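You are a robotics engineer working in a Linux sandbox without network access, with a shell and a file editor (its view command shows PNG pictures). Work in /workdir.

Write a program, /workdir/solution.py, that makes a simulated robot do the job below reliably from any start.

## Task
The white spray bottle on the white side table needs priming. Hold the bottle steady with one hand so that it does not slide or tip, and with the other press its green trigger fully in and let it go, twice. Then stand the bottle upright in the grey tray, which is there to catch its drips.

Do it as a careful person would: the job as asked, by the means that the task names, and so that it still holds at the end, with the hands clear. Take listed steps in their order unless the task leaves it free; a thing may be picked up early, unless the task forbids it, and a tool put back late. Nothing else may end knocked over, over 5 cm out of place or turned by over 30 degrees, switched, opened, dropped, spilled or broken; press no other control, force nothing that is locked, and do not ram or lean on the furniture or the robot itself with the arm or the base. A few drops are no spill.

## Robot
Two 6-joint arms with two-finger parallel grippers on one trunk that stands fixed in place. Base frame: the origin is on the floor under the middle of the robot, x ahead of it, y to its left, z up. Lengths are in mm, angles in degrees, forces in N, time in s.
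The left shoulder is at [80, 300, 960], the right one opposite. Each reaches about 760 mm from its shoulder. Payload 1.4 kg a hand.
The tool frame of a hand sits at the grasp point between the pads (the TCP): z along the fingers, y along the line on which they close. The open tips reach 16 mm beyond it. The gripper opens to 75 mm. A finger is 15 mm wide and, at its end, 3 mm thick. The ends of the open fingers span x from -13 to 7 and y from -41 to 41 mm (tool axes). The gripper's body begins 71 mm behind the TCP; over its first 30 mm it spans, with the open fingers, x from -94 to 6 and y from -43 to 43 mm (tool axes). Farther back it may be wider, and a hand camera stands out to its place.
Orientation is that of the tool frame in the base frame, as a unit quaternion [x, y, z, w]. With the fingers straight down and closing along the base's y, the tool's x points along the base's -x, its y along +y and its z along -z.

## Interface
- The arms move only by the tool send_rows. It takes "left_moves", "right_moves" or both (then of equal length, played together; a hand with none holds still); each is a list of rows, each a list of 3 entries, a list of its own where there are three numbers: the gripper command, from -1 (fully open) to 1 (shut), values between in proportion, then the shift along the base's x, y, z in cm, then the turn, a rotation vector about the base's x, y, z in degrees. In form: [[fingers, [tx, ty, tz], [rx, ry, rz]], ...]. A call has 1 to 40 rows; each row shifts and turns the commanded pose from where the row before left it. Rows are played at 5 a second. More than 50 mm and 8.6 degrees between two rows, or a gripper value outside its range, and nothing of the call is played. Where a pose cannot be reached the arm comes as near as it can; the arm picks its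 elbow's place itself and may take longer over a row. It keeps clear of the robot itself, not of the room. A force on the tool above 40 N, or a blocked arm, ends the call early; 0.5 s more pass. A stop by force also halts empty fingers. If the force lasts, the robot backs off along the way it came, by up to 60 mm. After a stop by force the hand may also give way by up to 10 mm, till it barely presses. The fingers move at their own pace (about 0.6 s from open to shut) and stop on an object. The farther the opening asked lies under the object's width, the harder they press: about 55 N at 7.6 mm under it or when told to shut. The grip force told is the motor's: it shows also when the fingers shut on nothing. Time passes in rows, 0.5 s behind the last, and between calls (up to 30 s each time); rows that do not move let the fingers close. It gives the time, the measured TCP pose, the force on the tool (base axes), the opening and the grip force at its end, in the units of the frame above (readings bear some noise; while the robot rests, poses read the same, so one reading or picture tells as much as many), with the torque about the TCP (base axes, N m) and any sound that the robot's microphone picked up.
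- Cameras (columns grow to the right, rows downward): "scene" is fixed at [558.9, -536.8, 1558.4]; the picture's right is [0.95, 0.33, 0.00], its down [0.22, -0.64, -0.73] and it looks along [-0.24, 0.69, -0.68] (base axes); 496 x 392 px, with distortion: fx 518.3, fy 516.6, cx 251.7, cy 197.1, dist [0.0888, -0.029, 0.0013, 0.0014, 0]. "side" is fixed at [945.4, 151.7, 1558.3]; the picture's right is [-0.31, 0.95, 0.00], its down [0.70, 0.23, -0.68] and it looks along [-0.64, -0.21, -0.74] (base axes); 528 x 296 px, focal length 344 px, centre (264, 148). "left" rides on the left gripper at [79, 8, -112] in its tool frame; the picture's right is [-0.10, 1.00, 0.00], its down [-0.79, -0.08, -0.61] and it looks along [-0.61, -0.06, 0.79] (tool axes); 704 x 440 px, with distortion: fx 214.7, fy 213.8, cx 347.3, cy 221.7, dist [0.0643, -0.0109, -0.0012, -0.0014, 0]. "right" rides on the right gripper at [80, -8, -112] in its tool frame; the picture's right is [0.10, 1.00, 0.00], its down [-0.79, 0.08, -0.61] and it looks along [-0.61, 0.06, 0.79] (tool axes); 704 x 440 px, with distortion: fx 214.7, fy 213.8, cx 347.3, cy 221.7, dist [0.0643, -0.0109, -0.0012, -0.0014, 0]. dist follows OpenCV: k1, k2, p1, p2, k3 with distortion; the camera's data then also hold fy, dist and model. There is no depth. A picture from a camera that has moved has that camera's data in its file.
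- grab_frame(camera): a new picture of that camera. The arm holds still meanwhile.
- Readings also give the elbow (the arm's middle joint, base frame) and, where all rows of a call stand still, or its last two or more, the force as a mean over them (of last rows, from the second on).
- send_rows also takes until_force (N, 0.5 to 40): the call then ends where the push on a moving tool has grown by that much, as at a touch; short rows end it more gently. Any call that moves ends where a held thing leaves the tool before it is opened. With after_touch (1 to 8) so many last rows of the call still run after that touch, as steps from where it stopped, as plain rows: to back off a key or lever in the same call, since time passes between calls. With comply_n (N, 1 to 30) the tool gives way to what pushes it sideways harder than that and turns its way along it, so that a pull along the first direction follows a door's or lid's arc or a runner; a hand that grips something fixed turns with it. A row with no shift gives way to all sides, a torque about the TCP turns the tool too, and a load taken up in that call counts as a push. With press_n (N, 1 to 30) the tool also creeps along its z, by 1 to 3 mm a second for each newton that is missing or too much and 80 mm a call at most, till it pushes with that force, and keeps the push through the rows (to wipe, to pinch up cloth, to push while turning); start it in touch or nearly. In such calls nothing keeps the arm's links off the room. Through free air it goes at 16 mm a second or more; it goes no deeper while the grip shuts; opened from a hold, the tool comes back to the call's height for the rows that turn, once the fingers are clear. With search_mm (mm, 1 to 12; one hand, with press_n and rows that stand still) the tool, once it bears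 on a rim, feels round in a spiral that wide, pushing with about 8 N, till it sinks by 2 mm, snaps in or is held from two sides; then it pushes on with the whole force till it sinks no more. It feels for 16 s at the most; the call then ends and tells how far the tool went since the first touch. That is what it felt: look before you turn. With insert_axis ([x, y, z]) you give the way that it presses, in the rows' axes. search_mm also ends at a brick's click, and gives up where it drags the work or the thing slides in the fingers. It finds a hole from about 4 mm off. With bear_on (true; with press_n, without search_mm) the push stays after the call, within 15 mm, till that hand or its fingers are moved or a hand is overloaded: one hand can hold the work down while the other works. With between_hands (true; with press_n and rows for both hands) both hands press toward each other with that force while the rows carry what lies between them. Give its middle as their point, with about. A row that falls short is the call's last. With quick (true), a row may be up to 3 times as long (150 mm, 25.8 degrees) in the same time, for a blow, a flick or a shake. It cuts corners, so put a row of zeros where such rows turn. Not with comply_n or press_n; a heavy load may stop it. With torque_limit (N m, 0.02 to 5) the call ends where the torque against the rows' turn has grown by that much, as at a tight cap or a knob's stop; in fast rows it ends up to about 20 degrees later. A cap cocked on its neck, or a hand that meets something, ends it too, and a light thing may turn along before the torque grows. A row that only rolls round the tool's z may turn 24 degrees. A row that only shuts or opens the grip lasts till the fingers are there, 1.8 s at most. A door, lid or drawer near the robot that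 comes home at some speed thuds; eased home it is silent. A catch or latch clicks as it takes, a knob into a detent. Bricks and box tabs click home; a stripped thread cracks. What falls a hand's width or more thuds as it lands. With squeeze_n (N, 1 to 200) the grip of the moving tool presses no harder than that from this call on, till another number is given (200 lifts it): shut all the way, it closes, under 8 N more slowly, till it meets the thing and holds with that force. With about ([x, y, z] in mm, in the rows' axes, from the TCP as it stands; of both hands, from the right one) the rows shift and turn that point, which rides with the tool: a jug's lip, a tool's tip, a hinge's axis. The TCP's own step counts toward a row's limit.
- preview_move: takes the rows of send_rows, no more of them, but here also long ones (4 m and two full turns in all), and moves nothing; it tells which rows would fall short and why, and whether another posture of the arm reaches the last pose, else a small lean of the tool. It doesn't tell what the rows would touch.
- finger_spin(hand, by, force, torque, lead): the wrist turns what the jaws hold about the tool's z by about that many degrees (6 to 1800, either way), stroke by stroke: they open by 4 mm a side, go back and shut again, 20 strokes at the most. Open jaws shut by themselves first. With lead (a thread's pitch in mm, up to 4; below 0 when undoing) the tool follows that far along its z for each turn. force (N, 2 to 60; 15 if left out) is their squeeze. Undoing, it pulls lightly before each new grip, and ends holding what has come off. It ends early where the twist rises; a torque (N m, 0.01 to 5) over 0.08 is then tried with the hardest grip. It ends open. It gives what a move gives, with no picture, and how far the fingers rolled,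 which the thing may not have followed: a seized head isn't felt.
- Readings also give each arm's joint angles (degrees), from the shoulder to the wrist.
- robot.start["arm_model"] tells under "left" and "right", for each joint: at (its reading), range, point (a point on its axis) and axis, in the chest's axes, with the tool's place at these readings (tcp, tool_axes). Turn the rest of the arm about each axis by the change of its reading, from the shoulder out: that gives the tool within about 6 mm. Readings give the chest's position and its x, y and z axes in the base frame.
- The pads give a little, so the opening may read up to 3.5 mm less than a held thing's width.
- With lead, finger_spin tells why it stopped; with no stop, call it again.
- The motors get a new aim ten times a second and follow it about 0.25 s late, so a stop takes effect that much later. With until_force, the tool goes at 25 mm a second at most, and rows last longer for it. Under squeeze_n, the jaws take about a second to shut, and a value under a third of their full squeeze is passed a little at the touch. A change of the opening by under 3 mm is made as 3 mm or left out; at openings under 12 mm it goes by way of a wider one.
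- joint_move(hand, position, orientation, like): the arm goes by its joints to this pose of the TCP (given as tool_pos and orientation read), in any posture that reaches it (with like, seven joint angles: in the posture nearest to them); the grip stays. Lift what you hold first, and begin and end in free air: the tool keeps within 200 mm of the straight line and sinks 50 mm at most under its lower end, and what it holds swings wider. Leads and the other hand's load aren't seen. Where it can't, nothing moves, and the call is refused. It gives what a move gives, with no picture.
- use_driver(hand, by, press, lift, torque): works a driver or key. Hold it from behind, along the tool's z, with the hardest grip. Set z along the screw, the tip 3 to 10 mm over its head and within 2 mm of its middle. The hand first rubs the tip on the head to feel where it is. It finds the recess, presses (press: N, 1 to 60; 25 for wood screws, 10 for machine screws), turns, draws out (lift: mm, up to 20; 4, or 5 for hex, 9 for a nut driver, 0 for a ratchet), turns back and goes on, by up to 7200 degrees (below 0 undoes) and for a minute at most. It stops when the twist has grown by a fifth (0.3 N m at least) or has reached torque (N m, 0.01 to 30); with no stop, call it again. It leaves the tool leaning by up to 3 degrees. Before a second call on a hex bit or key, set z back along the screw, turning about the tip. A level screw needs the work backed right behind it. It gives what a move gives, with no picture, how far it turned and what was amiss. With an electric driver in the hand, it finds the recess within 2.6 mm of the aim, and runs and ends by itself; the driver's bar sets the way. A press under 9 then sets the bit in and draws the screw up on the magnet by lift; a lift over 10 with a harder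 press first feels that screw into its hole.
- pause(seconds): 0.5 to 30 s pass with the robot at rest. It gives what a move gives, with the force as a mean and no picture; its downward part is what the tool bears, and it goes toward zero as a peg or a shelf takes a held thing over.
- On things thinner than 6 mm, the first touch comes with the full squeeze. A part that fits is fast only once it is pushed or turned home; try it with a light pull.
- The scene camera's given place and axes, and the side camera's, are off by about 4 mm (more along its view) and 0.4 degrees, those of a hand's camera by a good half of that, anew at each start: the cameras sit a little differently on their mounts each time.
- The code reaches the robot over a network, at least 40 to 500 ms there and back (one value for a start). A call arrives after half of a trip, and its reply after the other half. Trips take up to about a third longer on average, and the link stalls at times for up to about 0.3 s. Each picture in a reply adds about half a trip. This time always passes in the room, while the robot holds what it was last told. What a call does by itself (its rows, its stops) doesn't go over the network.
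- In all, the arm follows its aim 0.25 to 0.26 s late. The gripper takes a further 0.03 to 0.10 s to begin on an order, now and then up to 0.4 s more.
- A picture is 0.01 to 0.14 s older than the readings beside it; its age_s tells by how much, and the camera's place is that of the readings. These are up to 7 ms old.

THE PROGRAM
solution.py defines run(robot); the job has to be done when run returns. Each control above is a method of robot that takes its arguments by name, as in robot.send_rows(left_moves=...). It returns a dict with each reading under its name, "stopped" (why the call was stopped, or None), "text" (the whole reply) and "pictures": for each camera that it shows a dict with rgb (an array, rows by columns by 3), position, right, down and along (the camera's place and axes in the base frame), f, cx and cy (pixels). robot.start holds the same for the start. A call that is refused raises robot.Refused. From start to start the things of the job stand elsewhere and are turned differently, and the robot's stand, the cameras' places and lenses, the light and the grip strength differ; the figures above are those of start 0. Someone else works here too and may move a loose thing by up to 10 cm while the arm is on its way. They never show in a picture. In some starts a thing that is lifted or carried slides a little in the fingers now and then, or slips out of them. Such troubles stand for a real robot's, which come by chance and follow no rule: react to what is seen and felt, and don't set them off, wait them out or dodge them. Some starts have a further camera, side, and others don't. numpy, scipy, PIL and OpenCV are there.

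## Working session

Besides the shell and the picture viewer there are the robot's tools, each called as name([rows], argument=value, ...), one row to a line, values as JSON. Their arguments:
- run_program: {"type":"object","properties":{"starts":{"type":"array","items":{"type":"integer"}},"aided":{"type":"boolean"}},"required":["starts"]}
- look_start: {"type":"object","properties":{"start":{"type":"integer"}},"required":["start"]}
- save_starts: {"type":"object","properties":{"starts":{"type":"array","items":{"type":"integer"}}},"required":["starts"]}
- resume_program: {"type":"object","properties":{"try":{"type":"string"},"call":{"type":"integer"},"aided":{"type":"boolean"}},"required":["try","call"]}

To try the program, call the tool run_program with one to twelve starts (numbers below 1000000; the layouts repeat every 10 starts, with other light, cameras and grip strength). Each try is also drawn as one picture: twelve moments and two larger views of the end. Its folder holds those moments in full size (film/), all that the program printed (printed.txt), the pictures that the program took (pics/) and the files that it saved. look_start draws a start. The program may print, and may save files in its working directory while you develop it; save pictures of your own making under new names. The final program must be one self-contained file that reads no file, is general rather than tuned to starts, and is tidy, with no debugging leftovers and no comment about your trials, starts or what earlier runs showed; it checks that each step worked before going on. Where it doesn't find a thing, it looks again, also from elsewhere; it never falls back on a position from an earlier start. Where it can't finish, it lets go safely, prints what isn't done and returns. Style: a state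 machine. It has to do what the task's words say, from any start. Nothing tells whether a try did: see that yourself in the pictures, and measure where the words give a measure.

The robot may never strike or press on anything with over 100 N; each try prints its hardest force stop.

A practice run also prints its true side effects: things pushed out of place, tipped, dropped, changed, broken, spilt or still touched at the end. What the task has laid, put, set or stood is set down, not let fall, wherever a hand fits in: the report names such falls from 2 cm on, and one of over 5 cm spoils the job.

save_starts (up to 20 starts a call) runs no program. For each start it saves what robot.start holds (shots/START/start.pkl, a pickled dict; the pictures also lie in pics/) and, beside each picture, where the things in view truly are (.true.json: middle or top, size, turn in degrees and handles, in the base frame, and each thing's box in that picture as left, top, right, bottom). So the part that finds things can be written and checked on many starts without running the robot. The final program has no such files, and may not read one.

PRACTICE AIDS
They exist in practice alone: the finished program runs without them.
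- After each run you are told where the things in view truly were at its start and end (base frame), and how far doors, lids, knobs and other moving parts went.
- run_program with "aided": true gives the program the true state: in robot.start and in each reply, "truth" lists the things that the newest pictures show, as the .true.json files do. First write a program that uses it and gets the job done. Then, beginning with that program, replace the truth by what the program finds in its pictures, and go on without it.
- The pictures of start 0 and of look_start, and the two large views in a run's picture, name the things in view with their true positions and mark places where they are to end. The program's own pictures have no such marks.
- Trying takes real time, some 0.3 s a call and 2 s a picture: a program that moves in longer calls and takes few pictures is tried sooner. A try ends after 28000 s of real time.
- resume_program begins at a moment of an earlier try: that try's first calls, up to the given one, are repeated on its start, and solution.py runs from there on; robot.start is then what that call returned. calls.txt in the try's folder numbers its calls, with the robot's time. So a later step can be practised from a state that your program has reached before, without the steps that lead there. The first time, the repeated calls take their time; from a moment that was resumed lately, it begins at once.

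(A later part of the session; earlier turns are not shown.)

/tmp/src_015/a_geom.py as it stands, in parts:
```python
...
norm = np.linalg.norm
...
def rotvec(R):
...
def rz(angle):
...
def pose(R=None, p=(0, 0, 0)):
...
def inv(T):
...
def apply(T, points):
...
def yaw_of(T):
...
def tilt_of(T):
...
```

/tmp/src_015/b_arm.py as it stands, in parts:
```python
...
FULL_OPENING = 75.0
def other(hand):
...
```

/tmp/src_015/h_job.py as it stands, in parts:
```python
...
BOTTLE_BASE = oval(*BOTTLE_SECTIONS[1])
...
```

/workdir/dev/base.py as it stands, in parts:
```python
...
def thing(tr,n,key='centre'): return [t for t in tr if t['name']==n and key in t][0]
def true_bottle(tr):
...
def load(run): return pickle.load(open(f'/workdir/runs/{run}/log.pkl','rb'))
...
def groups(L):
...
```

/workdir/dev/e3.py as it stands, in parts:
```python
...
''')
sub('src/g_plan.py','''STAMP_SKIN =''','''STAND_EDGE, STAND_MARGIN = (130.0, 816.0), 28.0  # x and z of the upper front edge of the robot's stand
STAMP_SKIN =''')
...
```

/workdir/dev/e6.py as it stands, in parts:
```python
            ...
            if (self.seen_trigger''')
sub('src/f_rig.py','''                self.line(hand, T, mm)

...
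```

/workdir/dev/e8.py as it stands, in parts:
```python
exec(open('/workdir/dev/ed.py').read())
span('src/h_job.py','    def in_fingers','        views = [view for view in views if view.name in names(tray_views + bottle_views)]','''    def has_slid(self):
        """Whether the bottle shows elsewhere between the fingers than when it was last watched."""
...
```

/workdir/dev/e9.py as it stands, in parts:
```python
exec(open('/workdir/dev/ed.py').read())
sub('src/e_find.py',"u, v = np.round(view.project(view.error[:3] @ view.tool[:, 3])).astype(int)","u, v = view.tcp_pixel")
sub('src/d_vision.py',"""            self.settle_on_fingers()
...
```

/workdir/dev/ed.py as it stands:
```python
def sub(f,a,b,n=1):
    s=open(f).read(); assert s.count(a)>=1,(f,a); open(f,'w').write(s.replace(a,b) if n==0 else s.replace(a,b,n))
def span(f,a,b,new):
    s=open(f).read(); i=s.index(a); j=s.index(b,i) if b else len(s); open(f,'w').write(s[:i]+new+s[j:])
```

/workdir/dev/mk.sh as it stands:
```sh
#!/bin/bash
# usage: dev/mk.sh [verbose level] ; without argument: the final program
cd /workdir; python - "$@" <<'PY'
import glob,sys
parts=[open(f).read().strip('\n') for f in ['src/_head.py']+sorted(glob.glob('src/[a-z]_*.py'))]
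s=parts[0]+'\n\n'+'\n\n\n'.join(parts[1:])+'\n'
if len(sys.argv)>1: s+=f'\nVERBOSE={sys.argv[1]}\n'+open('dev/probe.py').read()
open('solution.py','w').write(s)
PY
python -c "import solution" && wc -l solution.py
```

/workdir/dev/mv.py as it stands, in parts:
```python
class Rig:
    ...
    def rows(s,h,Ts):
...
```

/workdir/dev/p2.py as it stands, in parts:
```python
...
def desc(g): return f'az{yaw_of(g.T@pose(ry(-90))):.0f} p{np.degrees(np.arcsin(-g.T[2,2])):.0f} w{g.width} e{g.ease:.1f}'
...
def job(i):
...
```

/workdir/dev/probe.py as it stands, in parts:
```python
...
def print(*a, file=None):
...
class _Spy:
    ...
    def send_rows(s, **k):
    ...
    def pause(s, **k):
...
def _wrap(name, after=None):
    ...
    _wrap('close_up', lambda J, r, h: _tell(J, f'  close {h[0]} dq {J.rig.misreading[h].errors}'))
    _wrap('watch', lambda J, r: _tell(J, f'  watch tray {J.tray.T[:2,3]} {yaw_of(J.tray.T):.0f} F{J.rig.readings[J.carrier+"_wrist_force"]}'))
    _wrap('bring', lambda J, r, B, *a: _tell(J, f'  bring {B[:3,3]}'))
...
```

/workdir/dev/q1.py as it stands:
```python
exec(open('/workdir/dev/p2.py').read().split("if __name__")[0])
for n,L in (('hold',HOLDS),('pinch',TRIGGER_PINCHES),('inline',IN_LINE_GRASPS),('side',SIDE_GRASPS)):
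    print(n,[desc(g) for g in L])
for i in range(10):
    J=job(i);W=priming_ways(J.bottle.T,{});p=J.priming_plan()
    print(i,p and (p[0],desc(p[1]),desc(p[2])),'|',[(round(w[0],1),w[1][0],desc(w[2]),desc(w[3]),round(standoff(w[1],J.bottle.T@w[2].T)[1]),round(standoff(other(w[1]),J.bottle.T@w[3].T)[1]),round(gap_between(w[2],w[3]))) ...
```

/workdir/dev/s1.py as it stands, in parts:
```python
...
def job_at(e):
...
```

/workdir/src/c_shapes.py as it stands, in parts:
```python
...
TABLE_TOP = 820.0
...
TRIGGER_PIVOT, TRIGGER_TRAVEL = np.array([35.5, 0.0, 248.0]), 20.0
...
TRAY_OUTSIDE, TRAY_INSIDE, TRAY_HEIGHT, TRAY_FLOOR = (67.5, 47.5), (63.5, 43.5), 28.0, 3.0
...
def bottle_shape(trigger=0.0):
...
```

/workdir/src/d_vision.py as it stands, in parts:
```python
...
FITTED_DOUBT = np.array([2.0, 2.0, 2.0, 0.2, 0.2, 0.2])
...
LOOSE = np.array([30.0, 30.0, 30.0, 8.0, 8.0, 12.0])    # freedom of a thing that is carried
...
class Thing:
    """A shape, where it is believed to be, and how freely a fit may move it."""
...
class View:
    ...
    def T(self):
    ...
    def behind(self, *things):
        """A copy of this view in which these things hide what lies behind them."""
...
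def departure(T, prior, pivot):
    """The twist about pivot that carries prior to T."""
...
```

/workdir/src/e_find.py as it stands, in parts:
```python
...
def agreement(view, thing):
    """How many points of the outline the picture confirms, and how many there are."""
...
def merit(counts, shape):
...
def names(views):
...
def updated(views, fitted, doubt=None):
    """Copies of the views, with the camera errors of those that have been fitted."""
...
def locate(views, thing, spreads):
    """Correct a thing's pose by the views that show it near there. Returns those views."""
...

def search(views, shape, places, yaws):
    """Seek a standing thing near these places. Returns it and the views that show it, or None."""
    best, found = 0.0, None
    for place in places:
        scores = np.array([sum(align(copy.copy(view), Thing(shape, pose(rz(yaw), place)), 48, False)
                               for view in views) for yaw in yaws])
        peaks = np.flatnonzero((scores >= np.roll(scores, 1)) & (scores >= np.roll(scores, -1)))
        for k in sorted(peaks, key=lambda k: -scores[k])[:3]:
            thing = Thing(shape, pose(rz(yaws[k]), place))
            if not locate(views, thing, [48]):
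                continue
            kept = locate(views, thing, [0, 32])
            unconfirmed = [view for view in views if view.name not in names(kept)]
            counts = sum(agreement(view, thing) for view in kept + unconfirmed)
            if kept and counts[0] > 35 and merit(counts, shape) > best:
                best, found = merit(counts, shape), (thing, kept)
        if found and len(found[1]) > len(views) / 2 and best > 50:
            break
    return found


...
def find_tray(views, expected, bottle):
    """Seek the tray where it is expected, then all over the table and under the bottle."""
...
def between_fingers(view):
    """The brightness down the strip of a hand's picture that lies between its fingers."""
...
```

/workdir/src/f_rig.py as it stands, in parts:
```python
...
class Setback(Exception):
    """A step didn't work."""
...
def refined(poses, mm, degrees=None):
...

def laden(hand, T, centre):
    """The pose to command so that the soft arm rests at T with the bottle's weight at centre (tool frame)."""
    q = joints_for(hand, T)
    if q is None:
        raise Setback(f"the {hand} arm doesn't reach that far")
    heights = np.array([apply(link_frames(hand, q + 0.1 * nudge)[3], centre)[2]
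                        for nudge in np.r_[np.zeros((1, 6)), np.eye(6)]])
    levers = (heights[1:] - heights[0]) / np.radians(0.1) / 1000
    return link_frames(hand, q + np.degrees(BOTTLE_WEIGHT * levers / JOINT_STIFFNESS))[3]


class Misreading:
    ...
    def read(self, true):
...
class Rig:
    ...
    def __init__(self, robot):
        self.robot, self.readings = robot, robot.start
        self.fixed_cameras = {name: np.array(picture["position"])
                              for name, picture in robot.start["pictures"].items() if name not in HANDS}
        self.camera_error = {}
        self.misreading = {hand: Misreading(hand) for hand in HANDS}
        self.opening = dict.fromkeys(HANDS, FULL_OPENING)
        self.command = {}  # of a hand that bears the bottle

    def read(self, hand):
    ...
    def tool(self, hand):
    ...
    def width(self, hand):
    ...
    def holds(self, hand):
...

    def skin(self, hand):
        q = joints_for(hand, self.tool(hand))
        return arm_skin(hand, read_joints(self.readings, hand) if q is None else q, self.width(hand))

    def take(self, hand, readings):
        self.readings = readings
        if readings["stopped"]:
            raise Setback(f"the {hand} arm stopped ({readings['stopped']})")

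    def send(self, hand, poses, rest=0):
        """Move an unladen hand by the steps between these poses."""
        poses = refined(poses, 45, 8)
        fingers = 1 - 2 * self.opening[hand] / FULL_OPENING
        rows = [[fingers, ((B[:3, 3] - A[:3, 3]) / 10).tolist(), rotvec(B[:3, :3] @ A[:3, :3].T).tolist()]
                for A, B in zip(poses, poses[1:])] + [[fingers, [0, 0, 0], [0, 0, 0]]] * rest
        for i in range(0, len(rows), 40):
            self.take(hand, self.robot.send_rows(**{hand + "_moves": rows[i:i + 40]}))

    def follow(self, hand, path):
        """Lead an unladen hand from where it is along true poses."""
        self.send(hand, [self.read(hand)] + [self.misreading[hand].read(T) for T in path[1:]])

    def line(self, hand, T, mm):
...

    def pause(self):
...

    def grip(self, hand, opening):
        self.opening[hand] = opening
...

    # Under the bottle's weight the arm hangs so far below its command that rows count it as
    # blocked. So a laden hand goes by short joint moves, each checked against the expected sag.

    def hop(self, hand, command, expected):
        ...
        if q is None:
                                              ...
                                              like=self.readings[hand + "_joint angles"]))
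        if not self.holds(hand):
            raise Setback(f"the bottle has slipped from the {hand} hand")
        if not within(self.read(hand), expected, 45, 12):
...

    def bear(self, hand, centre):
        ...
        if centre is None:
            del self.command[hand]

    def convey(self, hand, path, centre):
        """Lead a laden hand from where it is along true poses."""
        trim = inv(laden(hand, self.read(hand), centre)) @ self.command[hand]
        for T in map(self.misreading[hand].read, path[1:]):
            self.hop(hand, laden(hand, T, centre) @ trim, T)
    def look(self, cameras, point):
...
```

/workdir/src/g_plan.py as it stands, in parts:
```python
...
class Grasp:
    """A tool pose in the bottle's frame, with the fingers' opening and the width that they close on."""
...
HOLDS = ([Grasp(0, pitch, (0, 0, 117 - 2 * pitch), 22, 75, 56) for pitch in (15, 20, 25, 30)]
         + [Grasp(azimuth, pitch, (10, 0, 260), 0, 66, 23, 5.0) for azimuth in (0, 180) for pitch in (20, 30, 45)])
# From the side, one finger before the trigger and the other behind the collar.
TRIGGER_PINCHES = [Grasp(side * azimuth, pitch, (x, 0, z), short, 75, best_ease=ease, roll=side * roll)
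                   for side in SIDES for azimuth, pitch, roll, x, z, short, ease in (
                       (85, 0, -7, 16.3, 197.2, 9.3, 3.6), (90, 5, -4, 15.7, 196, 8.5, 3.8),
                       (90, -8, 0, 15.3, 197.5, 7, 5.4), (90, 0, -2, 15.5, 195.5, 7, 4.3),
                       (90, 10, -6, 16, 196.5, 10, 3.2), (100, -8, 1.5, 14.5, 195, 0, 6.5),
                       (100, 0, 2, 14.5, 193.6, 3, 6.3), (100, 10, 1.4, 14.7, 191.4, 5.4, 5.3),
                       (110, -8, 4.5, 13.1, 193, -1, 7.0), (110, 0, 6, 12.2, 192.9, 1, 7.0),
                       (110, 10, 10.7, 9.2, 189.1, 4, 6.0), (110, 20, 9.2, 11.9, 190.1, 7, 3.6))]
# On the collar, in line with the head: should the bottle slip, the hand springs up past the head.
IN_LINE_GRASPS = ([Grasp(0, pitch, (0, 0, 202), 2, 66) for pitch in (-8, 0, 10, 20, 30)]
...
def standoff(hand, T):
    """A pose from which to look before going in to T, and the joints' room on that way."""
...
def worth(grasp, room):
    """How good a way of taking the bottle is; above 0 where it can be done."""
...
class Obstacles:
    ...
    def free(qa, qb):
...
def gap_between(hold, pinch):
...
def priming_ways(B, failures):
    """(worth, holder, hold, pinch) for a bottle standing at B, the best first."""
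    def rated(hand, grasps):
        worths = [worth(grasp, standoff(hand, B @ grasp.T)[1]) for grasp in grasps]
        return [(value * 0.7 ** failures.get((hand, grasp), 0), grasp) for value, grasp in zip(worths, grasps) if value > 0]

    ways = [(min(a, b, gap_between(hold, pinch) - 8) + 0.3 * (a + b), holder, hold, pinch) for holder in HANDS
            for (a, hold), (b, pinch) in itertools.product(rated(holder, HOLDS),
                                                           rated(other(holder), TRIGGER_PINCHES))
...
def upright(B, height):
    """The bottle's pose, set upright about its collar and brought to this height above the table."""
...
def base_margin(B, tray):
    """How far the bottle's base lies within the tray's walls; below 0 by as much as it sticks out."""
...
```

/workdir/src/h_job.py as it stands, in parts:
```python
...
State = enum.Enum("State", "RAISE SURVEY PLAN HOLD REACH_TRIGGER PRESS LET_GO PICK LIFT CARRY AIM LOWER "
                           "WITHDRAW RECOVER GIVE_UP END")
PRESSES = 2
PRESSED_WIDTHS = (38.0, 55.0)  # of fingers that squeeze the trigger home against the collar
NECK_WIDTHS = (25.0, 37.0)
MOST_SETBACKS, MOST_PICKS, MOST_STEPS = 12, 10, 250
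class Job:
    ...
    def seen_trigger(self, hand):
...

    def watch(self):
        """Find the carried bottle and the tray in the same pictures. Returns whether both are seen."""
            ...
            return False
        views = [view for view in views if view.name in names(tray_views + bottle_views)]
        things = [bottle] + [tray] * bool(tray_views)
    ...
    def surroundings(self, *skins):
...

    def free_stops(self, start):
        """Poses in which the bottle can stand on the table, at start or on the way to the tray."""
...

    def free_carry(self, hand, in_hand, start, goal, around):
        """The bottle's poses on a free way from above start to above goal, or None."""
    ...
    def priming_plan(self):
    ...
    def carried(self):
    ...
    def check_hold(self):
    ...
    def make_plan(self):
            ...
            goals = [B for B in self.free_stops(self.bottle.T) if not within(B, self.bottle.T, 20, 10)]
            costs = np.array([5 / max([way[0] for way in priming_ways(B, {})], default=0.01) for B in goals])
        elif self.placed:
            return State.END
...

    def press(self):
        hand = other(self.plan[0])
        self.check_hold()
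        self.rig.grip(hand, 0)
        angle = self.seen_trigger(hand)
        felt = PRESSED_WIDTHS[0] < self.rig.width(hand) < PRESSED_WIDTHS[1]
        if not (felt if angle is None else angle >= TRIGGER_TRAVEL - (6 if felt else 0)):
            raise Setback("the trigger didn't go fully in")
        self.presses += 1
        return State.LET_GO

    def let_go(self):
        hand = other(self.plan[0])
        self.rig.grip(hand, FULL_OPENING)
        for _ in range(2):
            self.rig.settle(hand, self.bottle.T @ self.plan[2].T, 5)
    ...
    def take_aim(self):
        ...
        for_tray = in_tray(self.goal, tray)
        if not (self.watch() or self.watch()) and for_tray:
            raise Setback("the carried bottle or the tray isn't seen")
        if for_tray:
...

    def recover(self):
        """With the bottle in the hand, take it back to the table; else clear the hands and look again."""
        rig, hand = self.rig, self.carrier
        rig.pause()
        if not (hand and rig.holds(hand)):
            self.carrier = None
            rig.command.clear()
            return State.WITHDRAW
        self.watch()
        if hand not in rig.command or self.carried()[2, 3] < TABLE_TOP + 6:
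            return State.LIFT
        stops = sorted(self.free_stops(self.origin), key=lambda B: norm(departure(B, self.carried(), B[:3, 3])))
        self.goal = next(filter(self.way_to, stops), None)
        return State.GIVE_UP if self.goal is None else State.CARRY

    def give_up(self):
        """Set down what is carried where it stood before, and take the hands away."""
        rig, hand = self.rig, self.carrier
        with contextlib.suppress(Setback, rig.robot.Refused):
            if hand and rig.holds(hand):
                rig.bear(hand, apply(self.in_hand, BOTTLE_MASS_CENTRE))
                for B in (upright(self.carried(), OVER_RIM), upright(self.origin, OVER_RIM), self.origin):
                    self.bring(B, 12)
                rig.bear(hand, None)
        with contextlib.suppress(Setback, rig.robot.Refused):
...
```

```bash
cd /workdir && cat > dev/s3.py <<'E'
"""guesses in watch"""
exec(open('/workdir/dev/s1.py').read().split("if __name__")[0])
for run in sys.argv[1:]:
    for g in groups(load(run)):
        e=g[0]
        if len(g)<3 or not e['carrier'] or e['state'] not in('take_aim','recover','lower'): continue
        if e['cam']==e['carrier']: g=g[1:];e=g[0]
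        L=[x for x in load(run) if e['n']<=x['n']<e['n']+4][:4]
        J=job_at(e);J.rig.robot.g={x['cam']:x for x in L};hand=J.carrier
        try: views=J.rig.look([c for c in('scene','side') if c in J.rig.robot.g]+[other(hand),hand],J.carried()[:3,3])
        except KeyError: continue
        tr=[x['truth'] for x in L if x['truth'] and any(t['name']=='spray bottle' for t in x['truth'])][0];Bt=true_bottle(tr)
        out=f"{run} #{e['n']} true z{Bt[2,3]:.0f} t{thing(tr,'spray bottle')['tilt']} w{J.rig.width(hand)}"
        for G in (J.carried(),upright(J.carried(),0),upright(J.carried(),TRAY_HEIGHT)):
            b=Thing(bottle_shape(),G,LOOSE);kept=locate(views,b,[0,30]);c=sum([agreement(v,b) for v in kept],np.zeros(2))
            out+=f" | {len(kept)} m{merit(c,b.shape):.0f} {c[0]/max(c[1],1):.2f} dz{b.T[2,3]-Bt[2,3]:.0f} e{norm(apply(b.T,[2.3,0,135])[:2]-thing(tr,'spray bottle')['centre'][:2]):.0f}"
        print(out)
E
time python dev/s3.py 023_start1 023_start2
```

```text
023_start1 #205 true z833 t1 w32.0 | 3 m58 0.85 dz-0 e2 | 3 m58 0.85 dz-1 e1 | 3 m58 0.86 dz0 e2
023_start1 #237 true z822 t6 w25.0 | 3 m109 0.85 dz5 e5 | 3 m115 0.86 dz4 e4 | 3 m111 0.85 dz5 e5
023_start1 #289 true z828 t2 w32.6 | 3 m55 0.81 dz-1 e1 | 3 m57 0.82 dz-1 e1 | 3 m57 0.83 dz-0 e1
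023_start1 #298 true z863 t1 w32.6 | 3 m62 0.85 dz-2 e2 | 2 m24 0.62 dz7 e19 | 3 m62 0.86 dz-2 e2
023_start1 #302 true z864 t1 w32.6 | 3 m61 0.85 dz-3 e2 | 2 m25 0.63 dz6 e20 | 3 m62 0.86 dz-3 e2
023_start1 #306 true z864 t1 w32.6 | 3 m62 0.86 dz-2 e1 | 2 m23 0.61 dz6 e20 | 3 m62 0.86 dz-3 e1
023_start1 #310 true z865 t1 w32.6 | 3 m62 0.86 dz-3 e1 | 1 m13 0.83 dz-13 e15 | 3 m63 0.86 dz-3 e1
023_start1 #360 true z859 t1 w32.6 | 3 m78 0.75 dz0 e3 | 1 m17 0.91 dz-10 e13 | 2 m56 0.81 dz-1 e4
023_start1 #366 true z866 t1 w32.6 | 3 m77 0.74 dz-3 e4 | 1 m21 0.91 dz-12 e13 | 3 m82 0.75 dz-3 e4
023_start1 #374 true z868 t1 w32.6 | 3 m93 0.80 dz-2 e4 | 1 m22 0.90 dz-13 e15 | 3 m86 0.77 dz-3 e3
023_start1 #392 true z823 t1 w32.6 | 3 m88 0.77 dz-2 e4 | 3 m84 0.76 dz-2 e3 | 2 m64 0.83 dz1 e2
023_start2 #100 true z830 t1 w32.5 | 3 m122 0.89 dz-0 e2 | 3 m125 0.91 dz-1 e2 | 3 m124 0.91 dz1 e2
023_start2 #114 true z856 t1 w32.5 | 3 m78 0.91 dz-1 e1 | 2 m31 0.81 dz-1 e1 | 3 m78 0.91 dz-1 e1
023_start2 #164 true z823 t0 w32.5 | 3 m87 0.77 dz-1 e1 | 3 m85 0.76 dz-0 e1 | 2 m60 0.80 dz6 e3
real	0m47.814s
user	0m46.592s
sys	0m1.458s
```

```bash
cd /workdir && cat > /tmp/e.py <<'E'
exec(open('dev/ed.py').read())
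g='src/g_plan.py'
span(g,'TRIGGER_PINCHES =','# On the collar','''TRIGGER_PINCHES = [Grasp(side * azimuth, pitch, (x, 0, z), short, 75, best_ease=ease, roll=side * roll)
                   for side in SIDES for azimuth, pitch, roll, x, z, short, ease in (
                       (90, -8, 0, 15.6, 195.1, 1.2, 4.2), (95, -8, 0.6, 15.3, 196.1, -0.3, 5.1),
                       (95, 0, 0, 16, 195.2, 1.8, 4.1), (100, -8, 2, 14.6, 195.5, -2.6, 5.8),
                       (100, 0, 1.4, 15.1, 195.1, 0, 5), (100, 8, 0, 15.7, 194.1, 1.9, 4),
                       (105, 0, 1.6, 14.8, 194.7, -2.4, 5.9), (105, 8, 4.8, 12.8, 191.4, 0.9, 4.5),
                       (110, -8, 4.3, 13.7, 199, -4.4, 6.5), (110, 0, 6.1, 12, 191.6, -3.8, 6.4),
                       (110, 8, 9.4, 10.1, 189.2, 0, 5.1), (120, 8, 13.5, 7.2, 188.1, -1.5, 5.5))]
''')
span(g,'    def rated(hand, grasps):','    ways = [','''    def rated(hand, grasps):
        worths = [worth(grasp, standoff(hand, B @ grasp.T)[1]) * 0.7 ** failures.get((hand, grasp), 0)
                  for grasp in grasps]
        return [(value, grasp) for value, grasp in zip(worths, grasps) if value > 2.3]

''')
f='src/f_rig.py'
sub(f,'''def laden(hand''','''def row(opening, shift=(0, 0, 0), turn=(0, 0, 0)):
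    return [1 - 2 * opening / FULL_OPENING, [float(mm) / 10 for mm in shift], [float(degrees) for degrees in turn]]


def laden(hand''')
span(f,'    def send(self','    def follow(','''    def send(self, hand, rows):
        for i in range(0, len(rows), 40):
            self.take(hand, self.robot.send_rows(**{hand + "_moves": rows[i:i + 40]}))

''')
sub(f,'''        self.send(hand, [self.read(hand)] + [self.misreading[hand].read(T) for T in path[1:]])
''','''        poses = refined([self.read(hand)] + [self.misreading[hand].read(T) for T in path[1:]], 45, 8)
        self.send(hand, [row(self.opening[hand], B[:3, 3] - A[:3, 3], rotvec(B[:3, :3] @ A[:3, :3].T))
                         for A, B in zip(poses, poses[1:])])
''')
span(f,'    def grip(self','    # Under the','''    def grip(self, hand, opening, shift=(0, 0, 0)):
        """Move the fingers, and the hand along with them; it is a row slower to start."""
        before, self.opening[hand] = self.opening[hand], opening
        self.send(hand, [row(before, shift)] + [row(opening)] * 5)
        self.gripped[hand] = self.width(hand)

''')
sub(f,'''        self.command = {}''','''        self.gripped = {}  # the width that a hand has closed on
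        self.command = {}''')
sub(f,'''        if not self.holds(hand):
            raise Setback(f"the bottle has slipped from the {hand} hand")''','''        if not self.holds(hand) or abs(self.width(hand) - self.gripped[hand]) > 2.5:
            raise Setback(f"the bottle has slipped in the {hand} hand")''')
e='src/e_find.py'
sub(e,'''def search(views''','''def likeliest(views, guesses, spreads):
    """Of these guesses at a thing, the one that the views bear out best, and the views that show it."""
    def support(thing, kept):
        return sum(merit(agreement(view, thing), thing.shape) for view in kept)

    return max([(thing, locate(views, thing, spreads)) for thing in guesses], key=lambda found: support(*found))


def search(views''')
h='src/h_job.py'
sub(h,'''PRESSED_WIDTHS = (38.0, 55.0)  # of fingers that squeeze the trigger home against the collar
''','''PINCH_OPENING = 38.0  # narrower than the pressed trigger and the neck, yet too wide to slip off its tip
PINCH_SHIFT = np.array([-5.0, 0.0, 0.0])  # how the middle between the fingers moves as the trigger goes in
PRESSED_WIDTH = 55.0
''')
span(h,'    def watch(self','        views = [view for view in views if view.name in names(tray_views','''    def watch(self, may_have_dropped=False):
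        """Find the carried bottle and the tray in the same pictures. Returns whether both are seen."""
        rig, hand = self.rig, self.carrier
        views = rig.look([*rig.fixed_cameras, other(hand), hand], self.carried()[:3, 3])
        self.grip_picture = between_fingers(views[-1])
        poses = [self.carried()] + [upright(self.carried(), height) for height in (0, TRAY_HEIGHT)] * may_have_dropped
        guesses = [Thing(bottle_shape(), B, LOOSE) for B in poses]
        found = find_tray([view.behind(*guesses) for view in views[:-1]], self.tray, guesses[0])
        tray, tray_views = found or (self.tray, [])
        bottle, bottle_views = likeliest(updated(views, tray_views, FITTED_DOUBT), guesses, [0, 30])
        if not set(names(bottle_views)) - {hand}:
            return False
''')
sub(h,'self.watch() or self.watch()','self.watch() or self.watch(may_have_dropped=True)')
span(h,'    def press(self','        for _ in range(2):','''    def press(self):
        rig, hand = self.rig, other(self.plan[0])
        self.check_hold()
        rig.grip(hand, PINCH_OPENING, self.bottle.T[:3, :3] @ PINCH_SHIFT)
        angle = self.seen_trigger(hand)
        felt = rig.holds(hand) and rig.width(hand) < PRESSED_WIDTH
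        if not (felt if angle is None else angle >= TRIGGER_TRAVEL - (6 if felt else 0)):
            raise Setback("the trigger didn't go fully in")
        self.presses += 1
        return State.LET_GO

    def let_go(self):
        hand = other(self.plan[0])
        self.rig.grip(hand, FULL_OPENING, self.bottle.T[:3, :3] @ -PINCH_SHIFT)
''')
span(h,'        self.watch()\n        if hand not in rig.command','    def give_up','''        rig.gripped[hand] = rig.width(hand)
        self.watch(may_have_dropped=True)
        if hand not in rig.command:
            rig.command[hand] = rig.read(hand)
        B = self.carried()
        below = pose(rz(yaw_of(B)), (*B[:2, 3], TABLE_TOP))
        if B[2, 3] < TABLE_TOP + 10:
            self.goal = below
            return State.LOWER if base_margin(below, self.tray.T) > 0 or self.is_free(below, 2) else State.LIFT
        stops = [below] * self.is_free(below, 15) + self.free_stops(self.origin)
        self.goal = next(filter(self.way_to, sorted(stops, key=lambda stop: norm(departure(stop, B, B[:3, 3])))), None)
        return State.GIVE_UP if self.goal is None else State.CARRY

''')
E
python /tmp/e.py; grep -n "rig.send\|self.send" src/*
```

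```text
src/f_rig.py:112:        self.send(hand, [row(self.opening[hand], B[:3, 3] - A[:3, 3], rotvec(B[:3, :3] @ A[:3, :3].T))
src/f_rig.py:132:        self.send(hand, [row(before, shift)] + [row(opening)] * 5)
```

```bash
cd /workdir && cat > /tmp/e.py <<'E'
exec(open('dev/ed.py').read())
f='src/f_rig.py'
sub(f,'''        if not self.holds(hand) or abs(self.width(hand) - self.gripped[hand]) > 2.5:''','''        if self.has_slipped(hand):''')
sub(f,'''    def skin(self, hand):''','''    def has_slipped(self, hand):
        return not self.holds(hand) or abs(self.width(hand) - self.gripped[hand]) > 2.5

    def skin(self, hand):''')
sub(f,'''        if readings["stopped"]:
''','''        if readings["stopped"]:
            self.command.pop(hand, None)
''')
sub(f,'''            del self.command[hand]''','''            self.command.clear()''')
sub(f,'''@ self.command[hand]
        for T in map''','''@ self.command.get(hand, self.read(hand))
        for T in map''')
h='src/h_job.py'
span(h,'    def recover(self','    def give_up','''    def recover(self):
        """With the bottle in the hand, set it down at the nearest place; else clear the hands and look again."""
        rig, hand = self.rig, self.carrier
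        rig.pause()
        if not (hand and rig.holds(hand)):
            self.carrier = None
            rig.command.clear()
            return State.WITHDRAW
        places = self.free_stops(self.origin)
        if rig.has_slipped(hand):
            rig.gripped[hand] = rig.width(hand)
            self.in_hand = inv(rig.tool(hand)) @ upright(self.carried(), 0)
            places.append(self.goal)
        self.watch(may_have_dropped=True)
        B = self.carried()
        below = pose(rz(yaw_of(B)), (*B[:2, 3], TABLE_TOP))
        if B[2, 3] < TABLE_TOP + 10 and tilt_of(B) < 12:
            self.goal = below
            return State.LOWER
        places = sorted(places + self.free([below]), key=lambda place: norm(departure(place, B, B[:3, 3])))
        self.goal = next(filter(self.way_to, places), None)
        return State.GIVE_UP if self.goal is None else State.LIFT

''')
span(h,'    def free_stops(self','    def free_carry','''    def free(self, poses):
        """Those of the poses in which the bottle stands well clear of the other things."""
        things = self.surroundings().tree
        return [B for B in poses if things.query(apply(B, BOTTLE_BASE))[0].min() > 15]

    def free_stops(self, start):
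        """Poses in which the bottle can stand on the table, at start or on the way to the tray."""
        here, there = start[:3, 3], self.tray.T[:3, 3]
        return self.free([pose(rz(yaw_of(start) + turn), (*(here + share * (there - here))[:2], TABLE_TOP))
                          for share in (0, 0.3, 0.6) for turn in range(0, 360, 15)])

''')
sub('dev/probe.py',"_wrap('watch', lambda J, r: _tell","_wrap('watch', lambda J, r, *a: _tell")
E
python /tmp/e.py; dev/mk.sh 1; python dev/q1.py 2>&1 | cut -c1-260; python dev/p2.py 2>&1 | cut -c1-200 | head -5
```

```text
1654 solution.py
hold ['az0 p15 w56 e8.3', 'az0 p20 w56 e8.3', 'az0 p25 w56 e8.4', 'az0 p30 w56 e8.5', 'az0 p20 w23 e5.0', 'az0 p30 w23 e5.0', 'az0 p45 w23 e5.0', 'az180 p20 w23 e5.0', 'az180 p30 w23 e5.0', 'az180 p45 w23 e5.0']
pinch ['az90 p-8 w30 e4.1', 'az95 p-8 w30 e5.1', 'az95 p-0 w30 e3.6', 'az100 p-8 w30 e5.8', 'az100 p-0 w30 e4.7', 'az100 p8 w30 e3.4', 'az105 p-0 w30 e5.6', 'az105 p8 w30 e4.1', 'az110 p-8 w30 e6.3', 'az110 p-0 w30 e6.2', 'az110 p8 w30 e4.7', 'az120 p8 w30 e5.
inline ['az0 p-8 w30 e9.0', 'az0 p-0 w30 e9.0', 'az0 p10 w30 e9.0', 'az0 p20 w30 e9.0', 'az0 p30 w30 e9.0', 'az180 p-0 w30 e7.0', 'az180 p8 w30 e7.0']
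side ['az90 p-0 w30 e5.0', 'az100 p-0 w30 e5.4', 'az100 p10 w30 e2.8', 'az-90 p-0 w30 e5.0', 'az-100 p-0 w30 e5.4', 'az-100 p10 w30 e2.6']
0 ('right', 'az0 p30 w23 e5.0', 'az-110 p-0 w30 e6.2') | [(np.float64(10.8), 'r', 'az0 p30 w23 e5.0', 'az-110 p-0 w30 e6.2', 44, 31, 16), (np.float64(10.6), 'r', 'az0 p30 w23 e5.0', 'az-105 p-0 w30 e5.6', 44, 36, 16)]
1 None | []
2 ('right', 'az0 p20 w23 e5.0', 'az-95 p-8 w30 e5.1') | [(np.float64(10.1), 'r', 'az0 p20 w23 e5.0', 'az-95 p-8 w30 e5.1', 68, 19, 20), (np.float64(10.1), 'r', 'az0 p30 w23 e5.0', 'az-95 p-8 w30 e5.1', 50, 19, 23)]
3 ('right', 'az180 p20 w23 e5.0', 'az95 p-8 w30 e5.1') | [(np.float64(5.8), 'r', 'az180 p20 w23 e5.0', 'az95 p-8 w30 e5.1', 57, 11, 13), (np.float64(5.8), 'r', 'az180 p30 w23 e5.0', 'az95 p-8 w30 e5.1', 46, 11, 21)]
4 ('left', 'az0 p30 w56 e8.5', 'az95 p-0 w30 e3.6') | [(np.float64(7.5), 'l', 'az0 p30 w56 e8.5', 'az95 p-0 w30 e3.6', 50, 13, 14), (np.float64(7.5), 'l', 'az0 p15 w56 e8.3', 'az95 p-0 w30 e3.6', 37, 13, 15)]
5 ('right', 'az180 p30 w23 e5.0', 'az100 p-8 w30 e5.8') | [(np.float64(7.1), 'r', 'az180 p30 w23 e5.0', 'az100 p-8 w30 e5.8', 34, 13, 17), (np.float64(7.1), 'r', 'az180 p20 w23 e5.0', 'az95 p-8 w30 e5.1', 40, 13, 13)]
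6 ('right', 'az180 p45 w23 e5.0', 'az110 p-0 w30 e6.2') | [(np.float64(8.3), 'r', 'az180 p45 w23 e5.0', 'az110 p-0 w30 e6.2', 15, 33, 18), (np.float64(8.1), 'r', 'az180 p45 w23 e5.0', 'az105 p-0 w30 e5.6', 15, 31, 17)]
7 None | []
8 ('left', 'az0 p30 w56 e8.5', 'az95 p-0 w30 e3.6') | [(np.float64(8.4), 'l', 'az0 p30 w56 e8.5', 'az95 p-0 w30 e3.6', 43, 16, 14), (np.float64(8.4), 'l', 'az0 p15 w56 e8.3', 'az95 p-0 w30 e3.6', 30, 16, 15)]
9 ('right', 'az180 p30 w23 e5.0', 'az100 p-8 w30 e5.8') | [(np.float64(5.3), 'r', 'az180 p30 w23 e5.0', 'az100 p-8 w30 e5.8', 44, 10, 17)]
[18, 21, 19, 19, 23, 23]
0 right az0 p30 w23 e5.0 az-110 p-0 w30 e6.2
    carry right az0 p30 w30 e9.0 [ 416.  -117.1  820. ] askew 49 turn -30 [0.31, 0.31] hops 7 6.4 watcher [ 416.    39.4 1063.9] -90 38
    carry left az0 p20 w30 e9.0 [575. 103. 823.] askew 0 turn -49 [np.float64(0.31), 0.31] hops 18 6.6 watcher [ 340. -360. 1160.] 28 28
Traceback (most recent call last):
```

```bash
cd /workdir && cat > /tmp/e.py <<'E'
exec(open('dev/ed.py').read())
g='src/g_plan.py'
span(g,'                       (90, -8, 0, 15.6','# On the collar','''                       (90, -8, 0, 15.6, 195.1, 1.2, 4.2), (90, -4, 0, 16, 195.1, 2.4, 3.6),
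                       (95, -8, 0.6, 15.3, 196.1, -0.3, 5.1), (95, -4, 0.3, 15.6, 195.6, 0.8, 4.6),
                       (95, 0, 0, 16, 195.2, 1.8, 4.1), (100, -4, 1.7, 14.8, 195.3, -1.3, 5.4),
                       (100, 0, 1.4, 15.1, 195.1, 0, 5), (100, 8, 0, 15.7, 194.1, 1.9, 4),
                       (105, 0, 1.6, 14.8, 194.7, -2.4, 5.9), (105, 8, 4.8, 12.8, 191.4, 0.9, 4.5),
                       (110, -8, 4.3, 13.7, 199, -4.4, 6.5), (110, 0, 6.1, 12, 191.6, -3.8, 6.4),
                       (110, 8, 9.4, 10.1, 189.2, 0, 5.1), (120, 8, 13.5, 7.2, 188.1, -1.5, 5.5))]
''')
E
python /tmp/e.py; cat > dev/q7.py <<'E'
exec(open('/workdir/dev/p2.py').read().split("if __name__")[0])
P=TRIGGER_PINCHES[:14];print(' '*22,[desc(p)[2:9] for p in P])
H=HOLDS+[Grasp(180,p,(x,0,z),0,66,23,5) for p,x,z in((20,20,260),(30,20,260),(38,20,260),(30,28,261),(38,28,261),(12,20,260))]
for h in H: print(desc(h)[:14],h.T[[0,2],3],[round(min(gap_between(h,p),30)) for p in P])
E
python dev/q7.py
```

```text
                       ['90 p-8 ', '90 p-4 ', '95 p-8 ', '95 p-4 ', '95 p-0 ', '100 p-4', '100 p-0', '100 p8 ', '105 p-0', '105 p8 ', '110 p-8', '110 p-0', '110 p8 ', '120 p8 ']
az0 p15 w56 e8 [-22.  87.] [8, 10, 12, 14, 15, 17, 18, 21, 22, 21, 24, 21, 21, 21]
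az0 p20 w56 e8 [-22.  77.] [2, 5, 7, 9, 10, 12, 13, 16, 16, 16, 19, 15, 16, 16]
az0 p25 w56 e8 [-22.  67.] [3, 7, 7, 9, 11, 11, 14, 15, 15, 16, 17, 15, 15, 14]
az0 p30 w56 e8 [-22.  57.] [6, 9, 10, 12, 14, 14, 17, 16, 17, 14, 21, 16, 13, 14]
az0 p20 w23 e5 [ 10. 260.] [19, 16, 20, 16, 13, 16, 13, 7, 14, 7, 18, 14, 7, 7]
az0 p30 w23 e5 [ 10. 260.] [23, 19, 23, 20, 16, 19, 16, 10, 16, 9, 20, 16, 9, 8]
az0 p45 w23 e5 [ 10. 260.] [28, 25, 27, 24, 21, 23, 20, 13, 20, 12, 21, 18, 11, 8]
az180 p20 w23  [ 10. 260.] [18, 13, 13, 7, 2, 3, 2, 1, 1, 1, 1, 1, 1, 2]
az180 p30 w23  [ 10. 260.] [26, 20, 21, 15, 9, 11, 5, 0, 2, 1, 10, 8, 5, 1]
az180 p45 w23  [ 10. 260.] [26, 24, 25, 23, 20, 22, 18, 7, 17, 13, 20, 18, 11, 8]
az180 p20 w23  [ 20. 260.] [19, 16, 16, 11, 7, 4, 2, 1, 1, 1, 1, 1, 0, 0]
az180 p30 w23  [ 20. 260.] [23, 19, 20, 15, 9, 10, 4, 1, 3, 1, 9, 3, 2, 1]
az180 p38 w23  [ 20. 260.] [27, 22, 24, 20, 14, 17, 11, 1, 9, 2, 17, 11, 8, 2]
az180 p30 w23  [ 28. 261.] [23, 19, 20, 16, 12, 11, 7, 0, 3, 0, 10, 2, 1, 2]
az180 p38 w23  [ 28. 261.] [25, 21, 22, 19, 14, 16, 11, 1, 7, 1, 15, 8, 5, 2]
az180 p12 w23  [ 20. 260.] [16, 12, 11, 7, 3, 2, 1, 0, 1, 0, 1, 1, 0, 1]
```

```bash
cd /workdir && sed -i 's/for azimuth in (0, 180) for pitch in (20, 30, 45)\])/for azimuth in (0, 180) for pitch in (20, 30, 38, 45)])/' src/g_plan.py && cat > dev/q1.py <<'E'
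exec(open('/workdir/dev/p2.py').read().split("if __name__")[0])
for i in range(10):
    J=job(i);t=time.time();W=priming_ways(J.bottle.T,{});p=J.priming_plan()
    print(i,len(W),p and (p[0],desc(p[1]),desc(p[2]),round(standoff(p[0],J.bottle.T@p[1].T)[1]),round(standoff(other(p[0]),J.bottle.T@p[2].T)[1]),round(gap_between(p[1],p[2]))))
    if not p:
        J.make_plan();h,g,D=J.plan;print('   turn',h,desc(g),D[:2,3],round(yaw_of(D)),round(time.time()-t,1));J.bottle.T=D;p=J.priming_plan();print('   ',p[0],desc(p[1]),desc(p[2]))
E
python dev/q1.py; dev/mk.sh 1
```

```text
0 68 ('right', 'az0 p30 w23 e5.0', 'az-110 p-0 w30 e6.2', 44, 31, 16)
1 0 None
   turn left az0 p30 w30 e9.0 [419.1  79.1] -47 16.0
    left az0 p30 w56 e8.5 az110 p-0 w30 e6.2
2 61 ('right', 'az0 p20 w23 e5.0', 'az-95 p-8 w30 e5.1', 68, 19, 20)
3 18 ('right', 'az180 p38 w23 e5.0', 'az110 p-0 w30 e6.2', 27, 32, 17)
4 15 ('left', 'az0 p30 w56 e8.5', 'az95 p-0 w30 e3.6', 50, 13, 14)
5 18 ('right', 'az180 p38 w23 e5.0', 'az110 p-0 w30 e6.2', 20, 35, 17)
6 30 ('right', 'az180 p38 w23 e5.0', 'az110 p-0 w30 e6.2', 28, 33, 17)
7 0 None
   turn left az0 p20 w30 e9.0 [381.  -65.3] -60 9.7
    left az0 p20 w56 e8.3 az120 p8 w30 e5.5
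8 27 ('left', 'az0 p30 w56 e8.5', 'az95 p-0 w30 e3.6', 43, 16, 14)
9 12 ('right', 'az180 p38 w23 e5.0', 'az110 p-0 w30 e6.2', 27, 31, 17)
1655 solution.py
```

```bash
cd /workdir && cat > /tmp/e.py <<'E'
exec(open('dev/ed.py').read())
h='src/h_job.py'
sub(h,'''            costs = np.array([5 / max([way[0] for way in priming_ways(B, {})], default=0.01) for B in goals])
''','''            costs = np.array([5 / max([way[0] for way in priming_ways(B, self.failures)], default=0.01)
                              + norm(B[:3, 3] - self.bottle.T[:3, 3]) / 300 for B in goals])
''')
sub('src/g_plan.py','0.7 ** failures.get((hand, grasp), 0)','0.7 ** failures[hand, grasp]')
sub('dev/q1.py','priming_ways(J.bottle.T,{})','priming_ways(J.bottle.T,J.failures)')
E
python /tmp/e.py; python dev/q1.py | grep -A1 turn; dev/mk.sh 1
```

```text
   turn right az0 p20 w30 e9.0 [ 393.8 -132.3] 58 14.7
    right az0 p30 w56 e8.5 az-110 p-0 w30 e6.2
--
   turn left az0 p20 w30 e9.0 [ 355.8 -113.4] -105 8.4
    left az0 p20 w23 e5.0 az105 p-0 w30 e5.6
1656 solution.py
```

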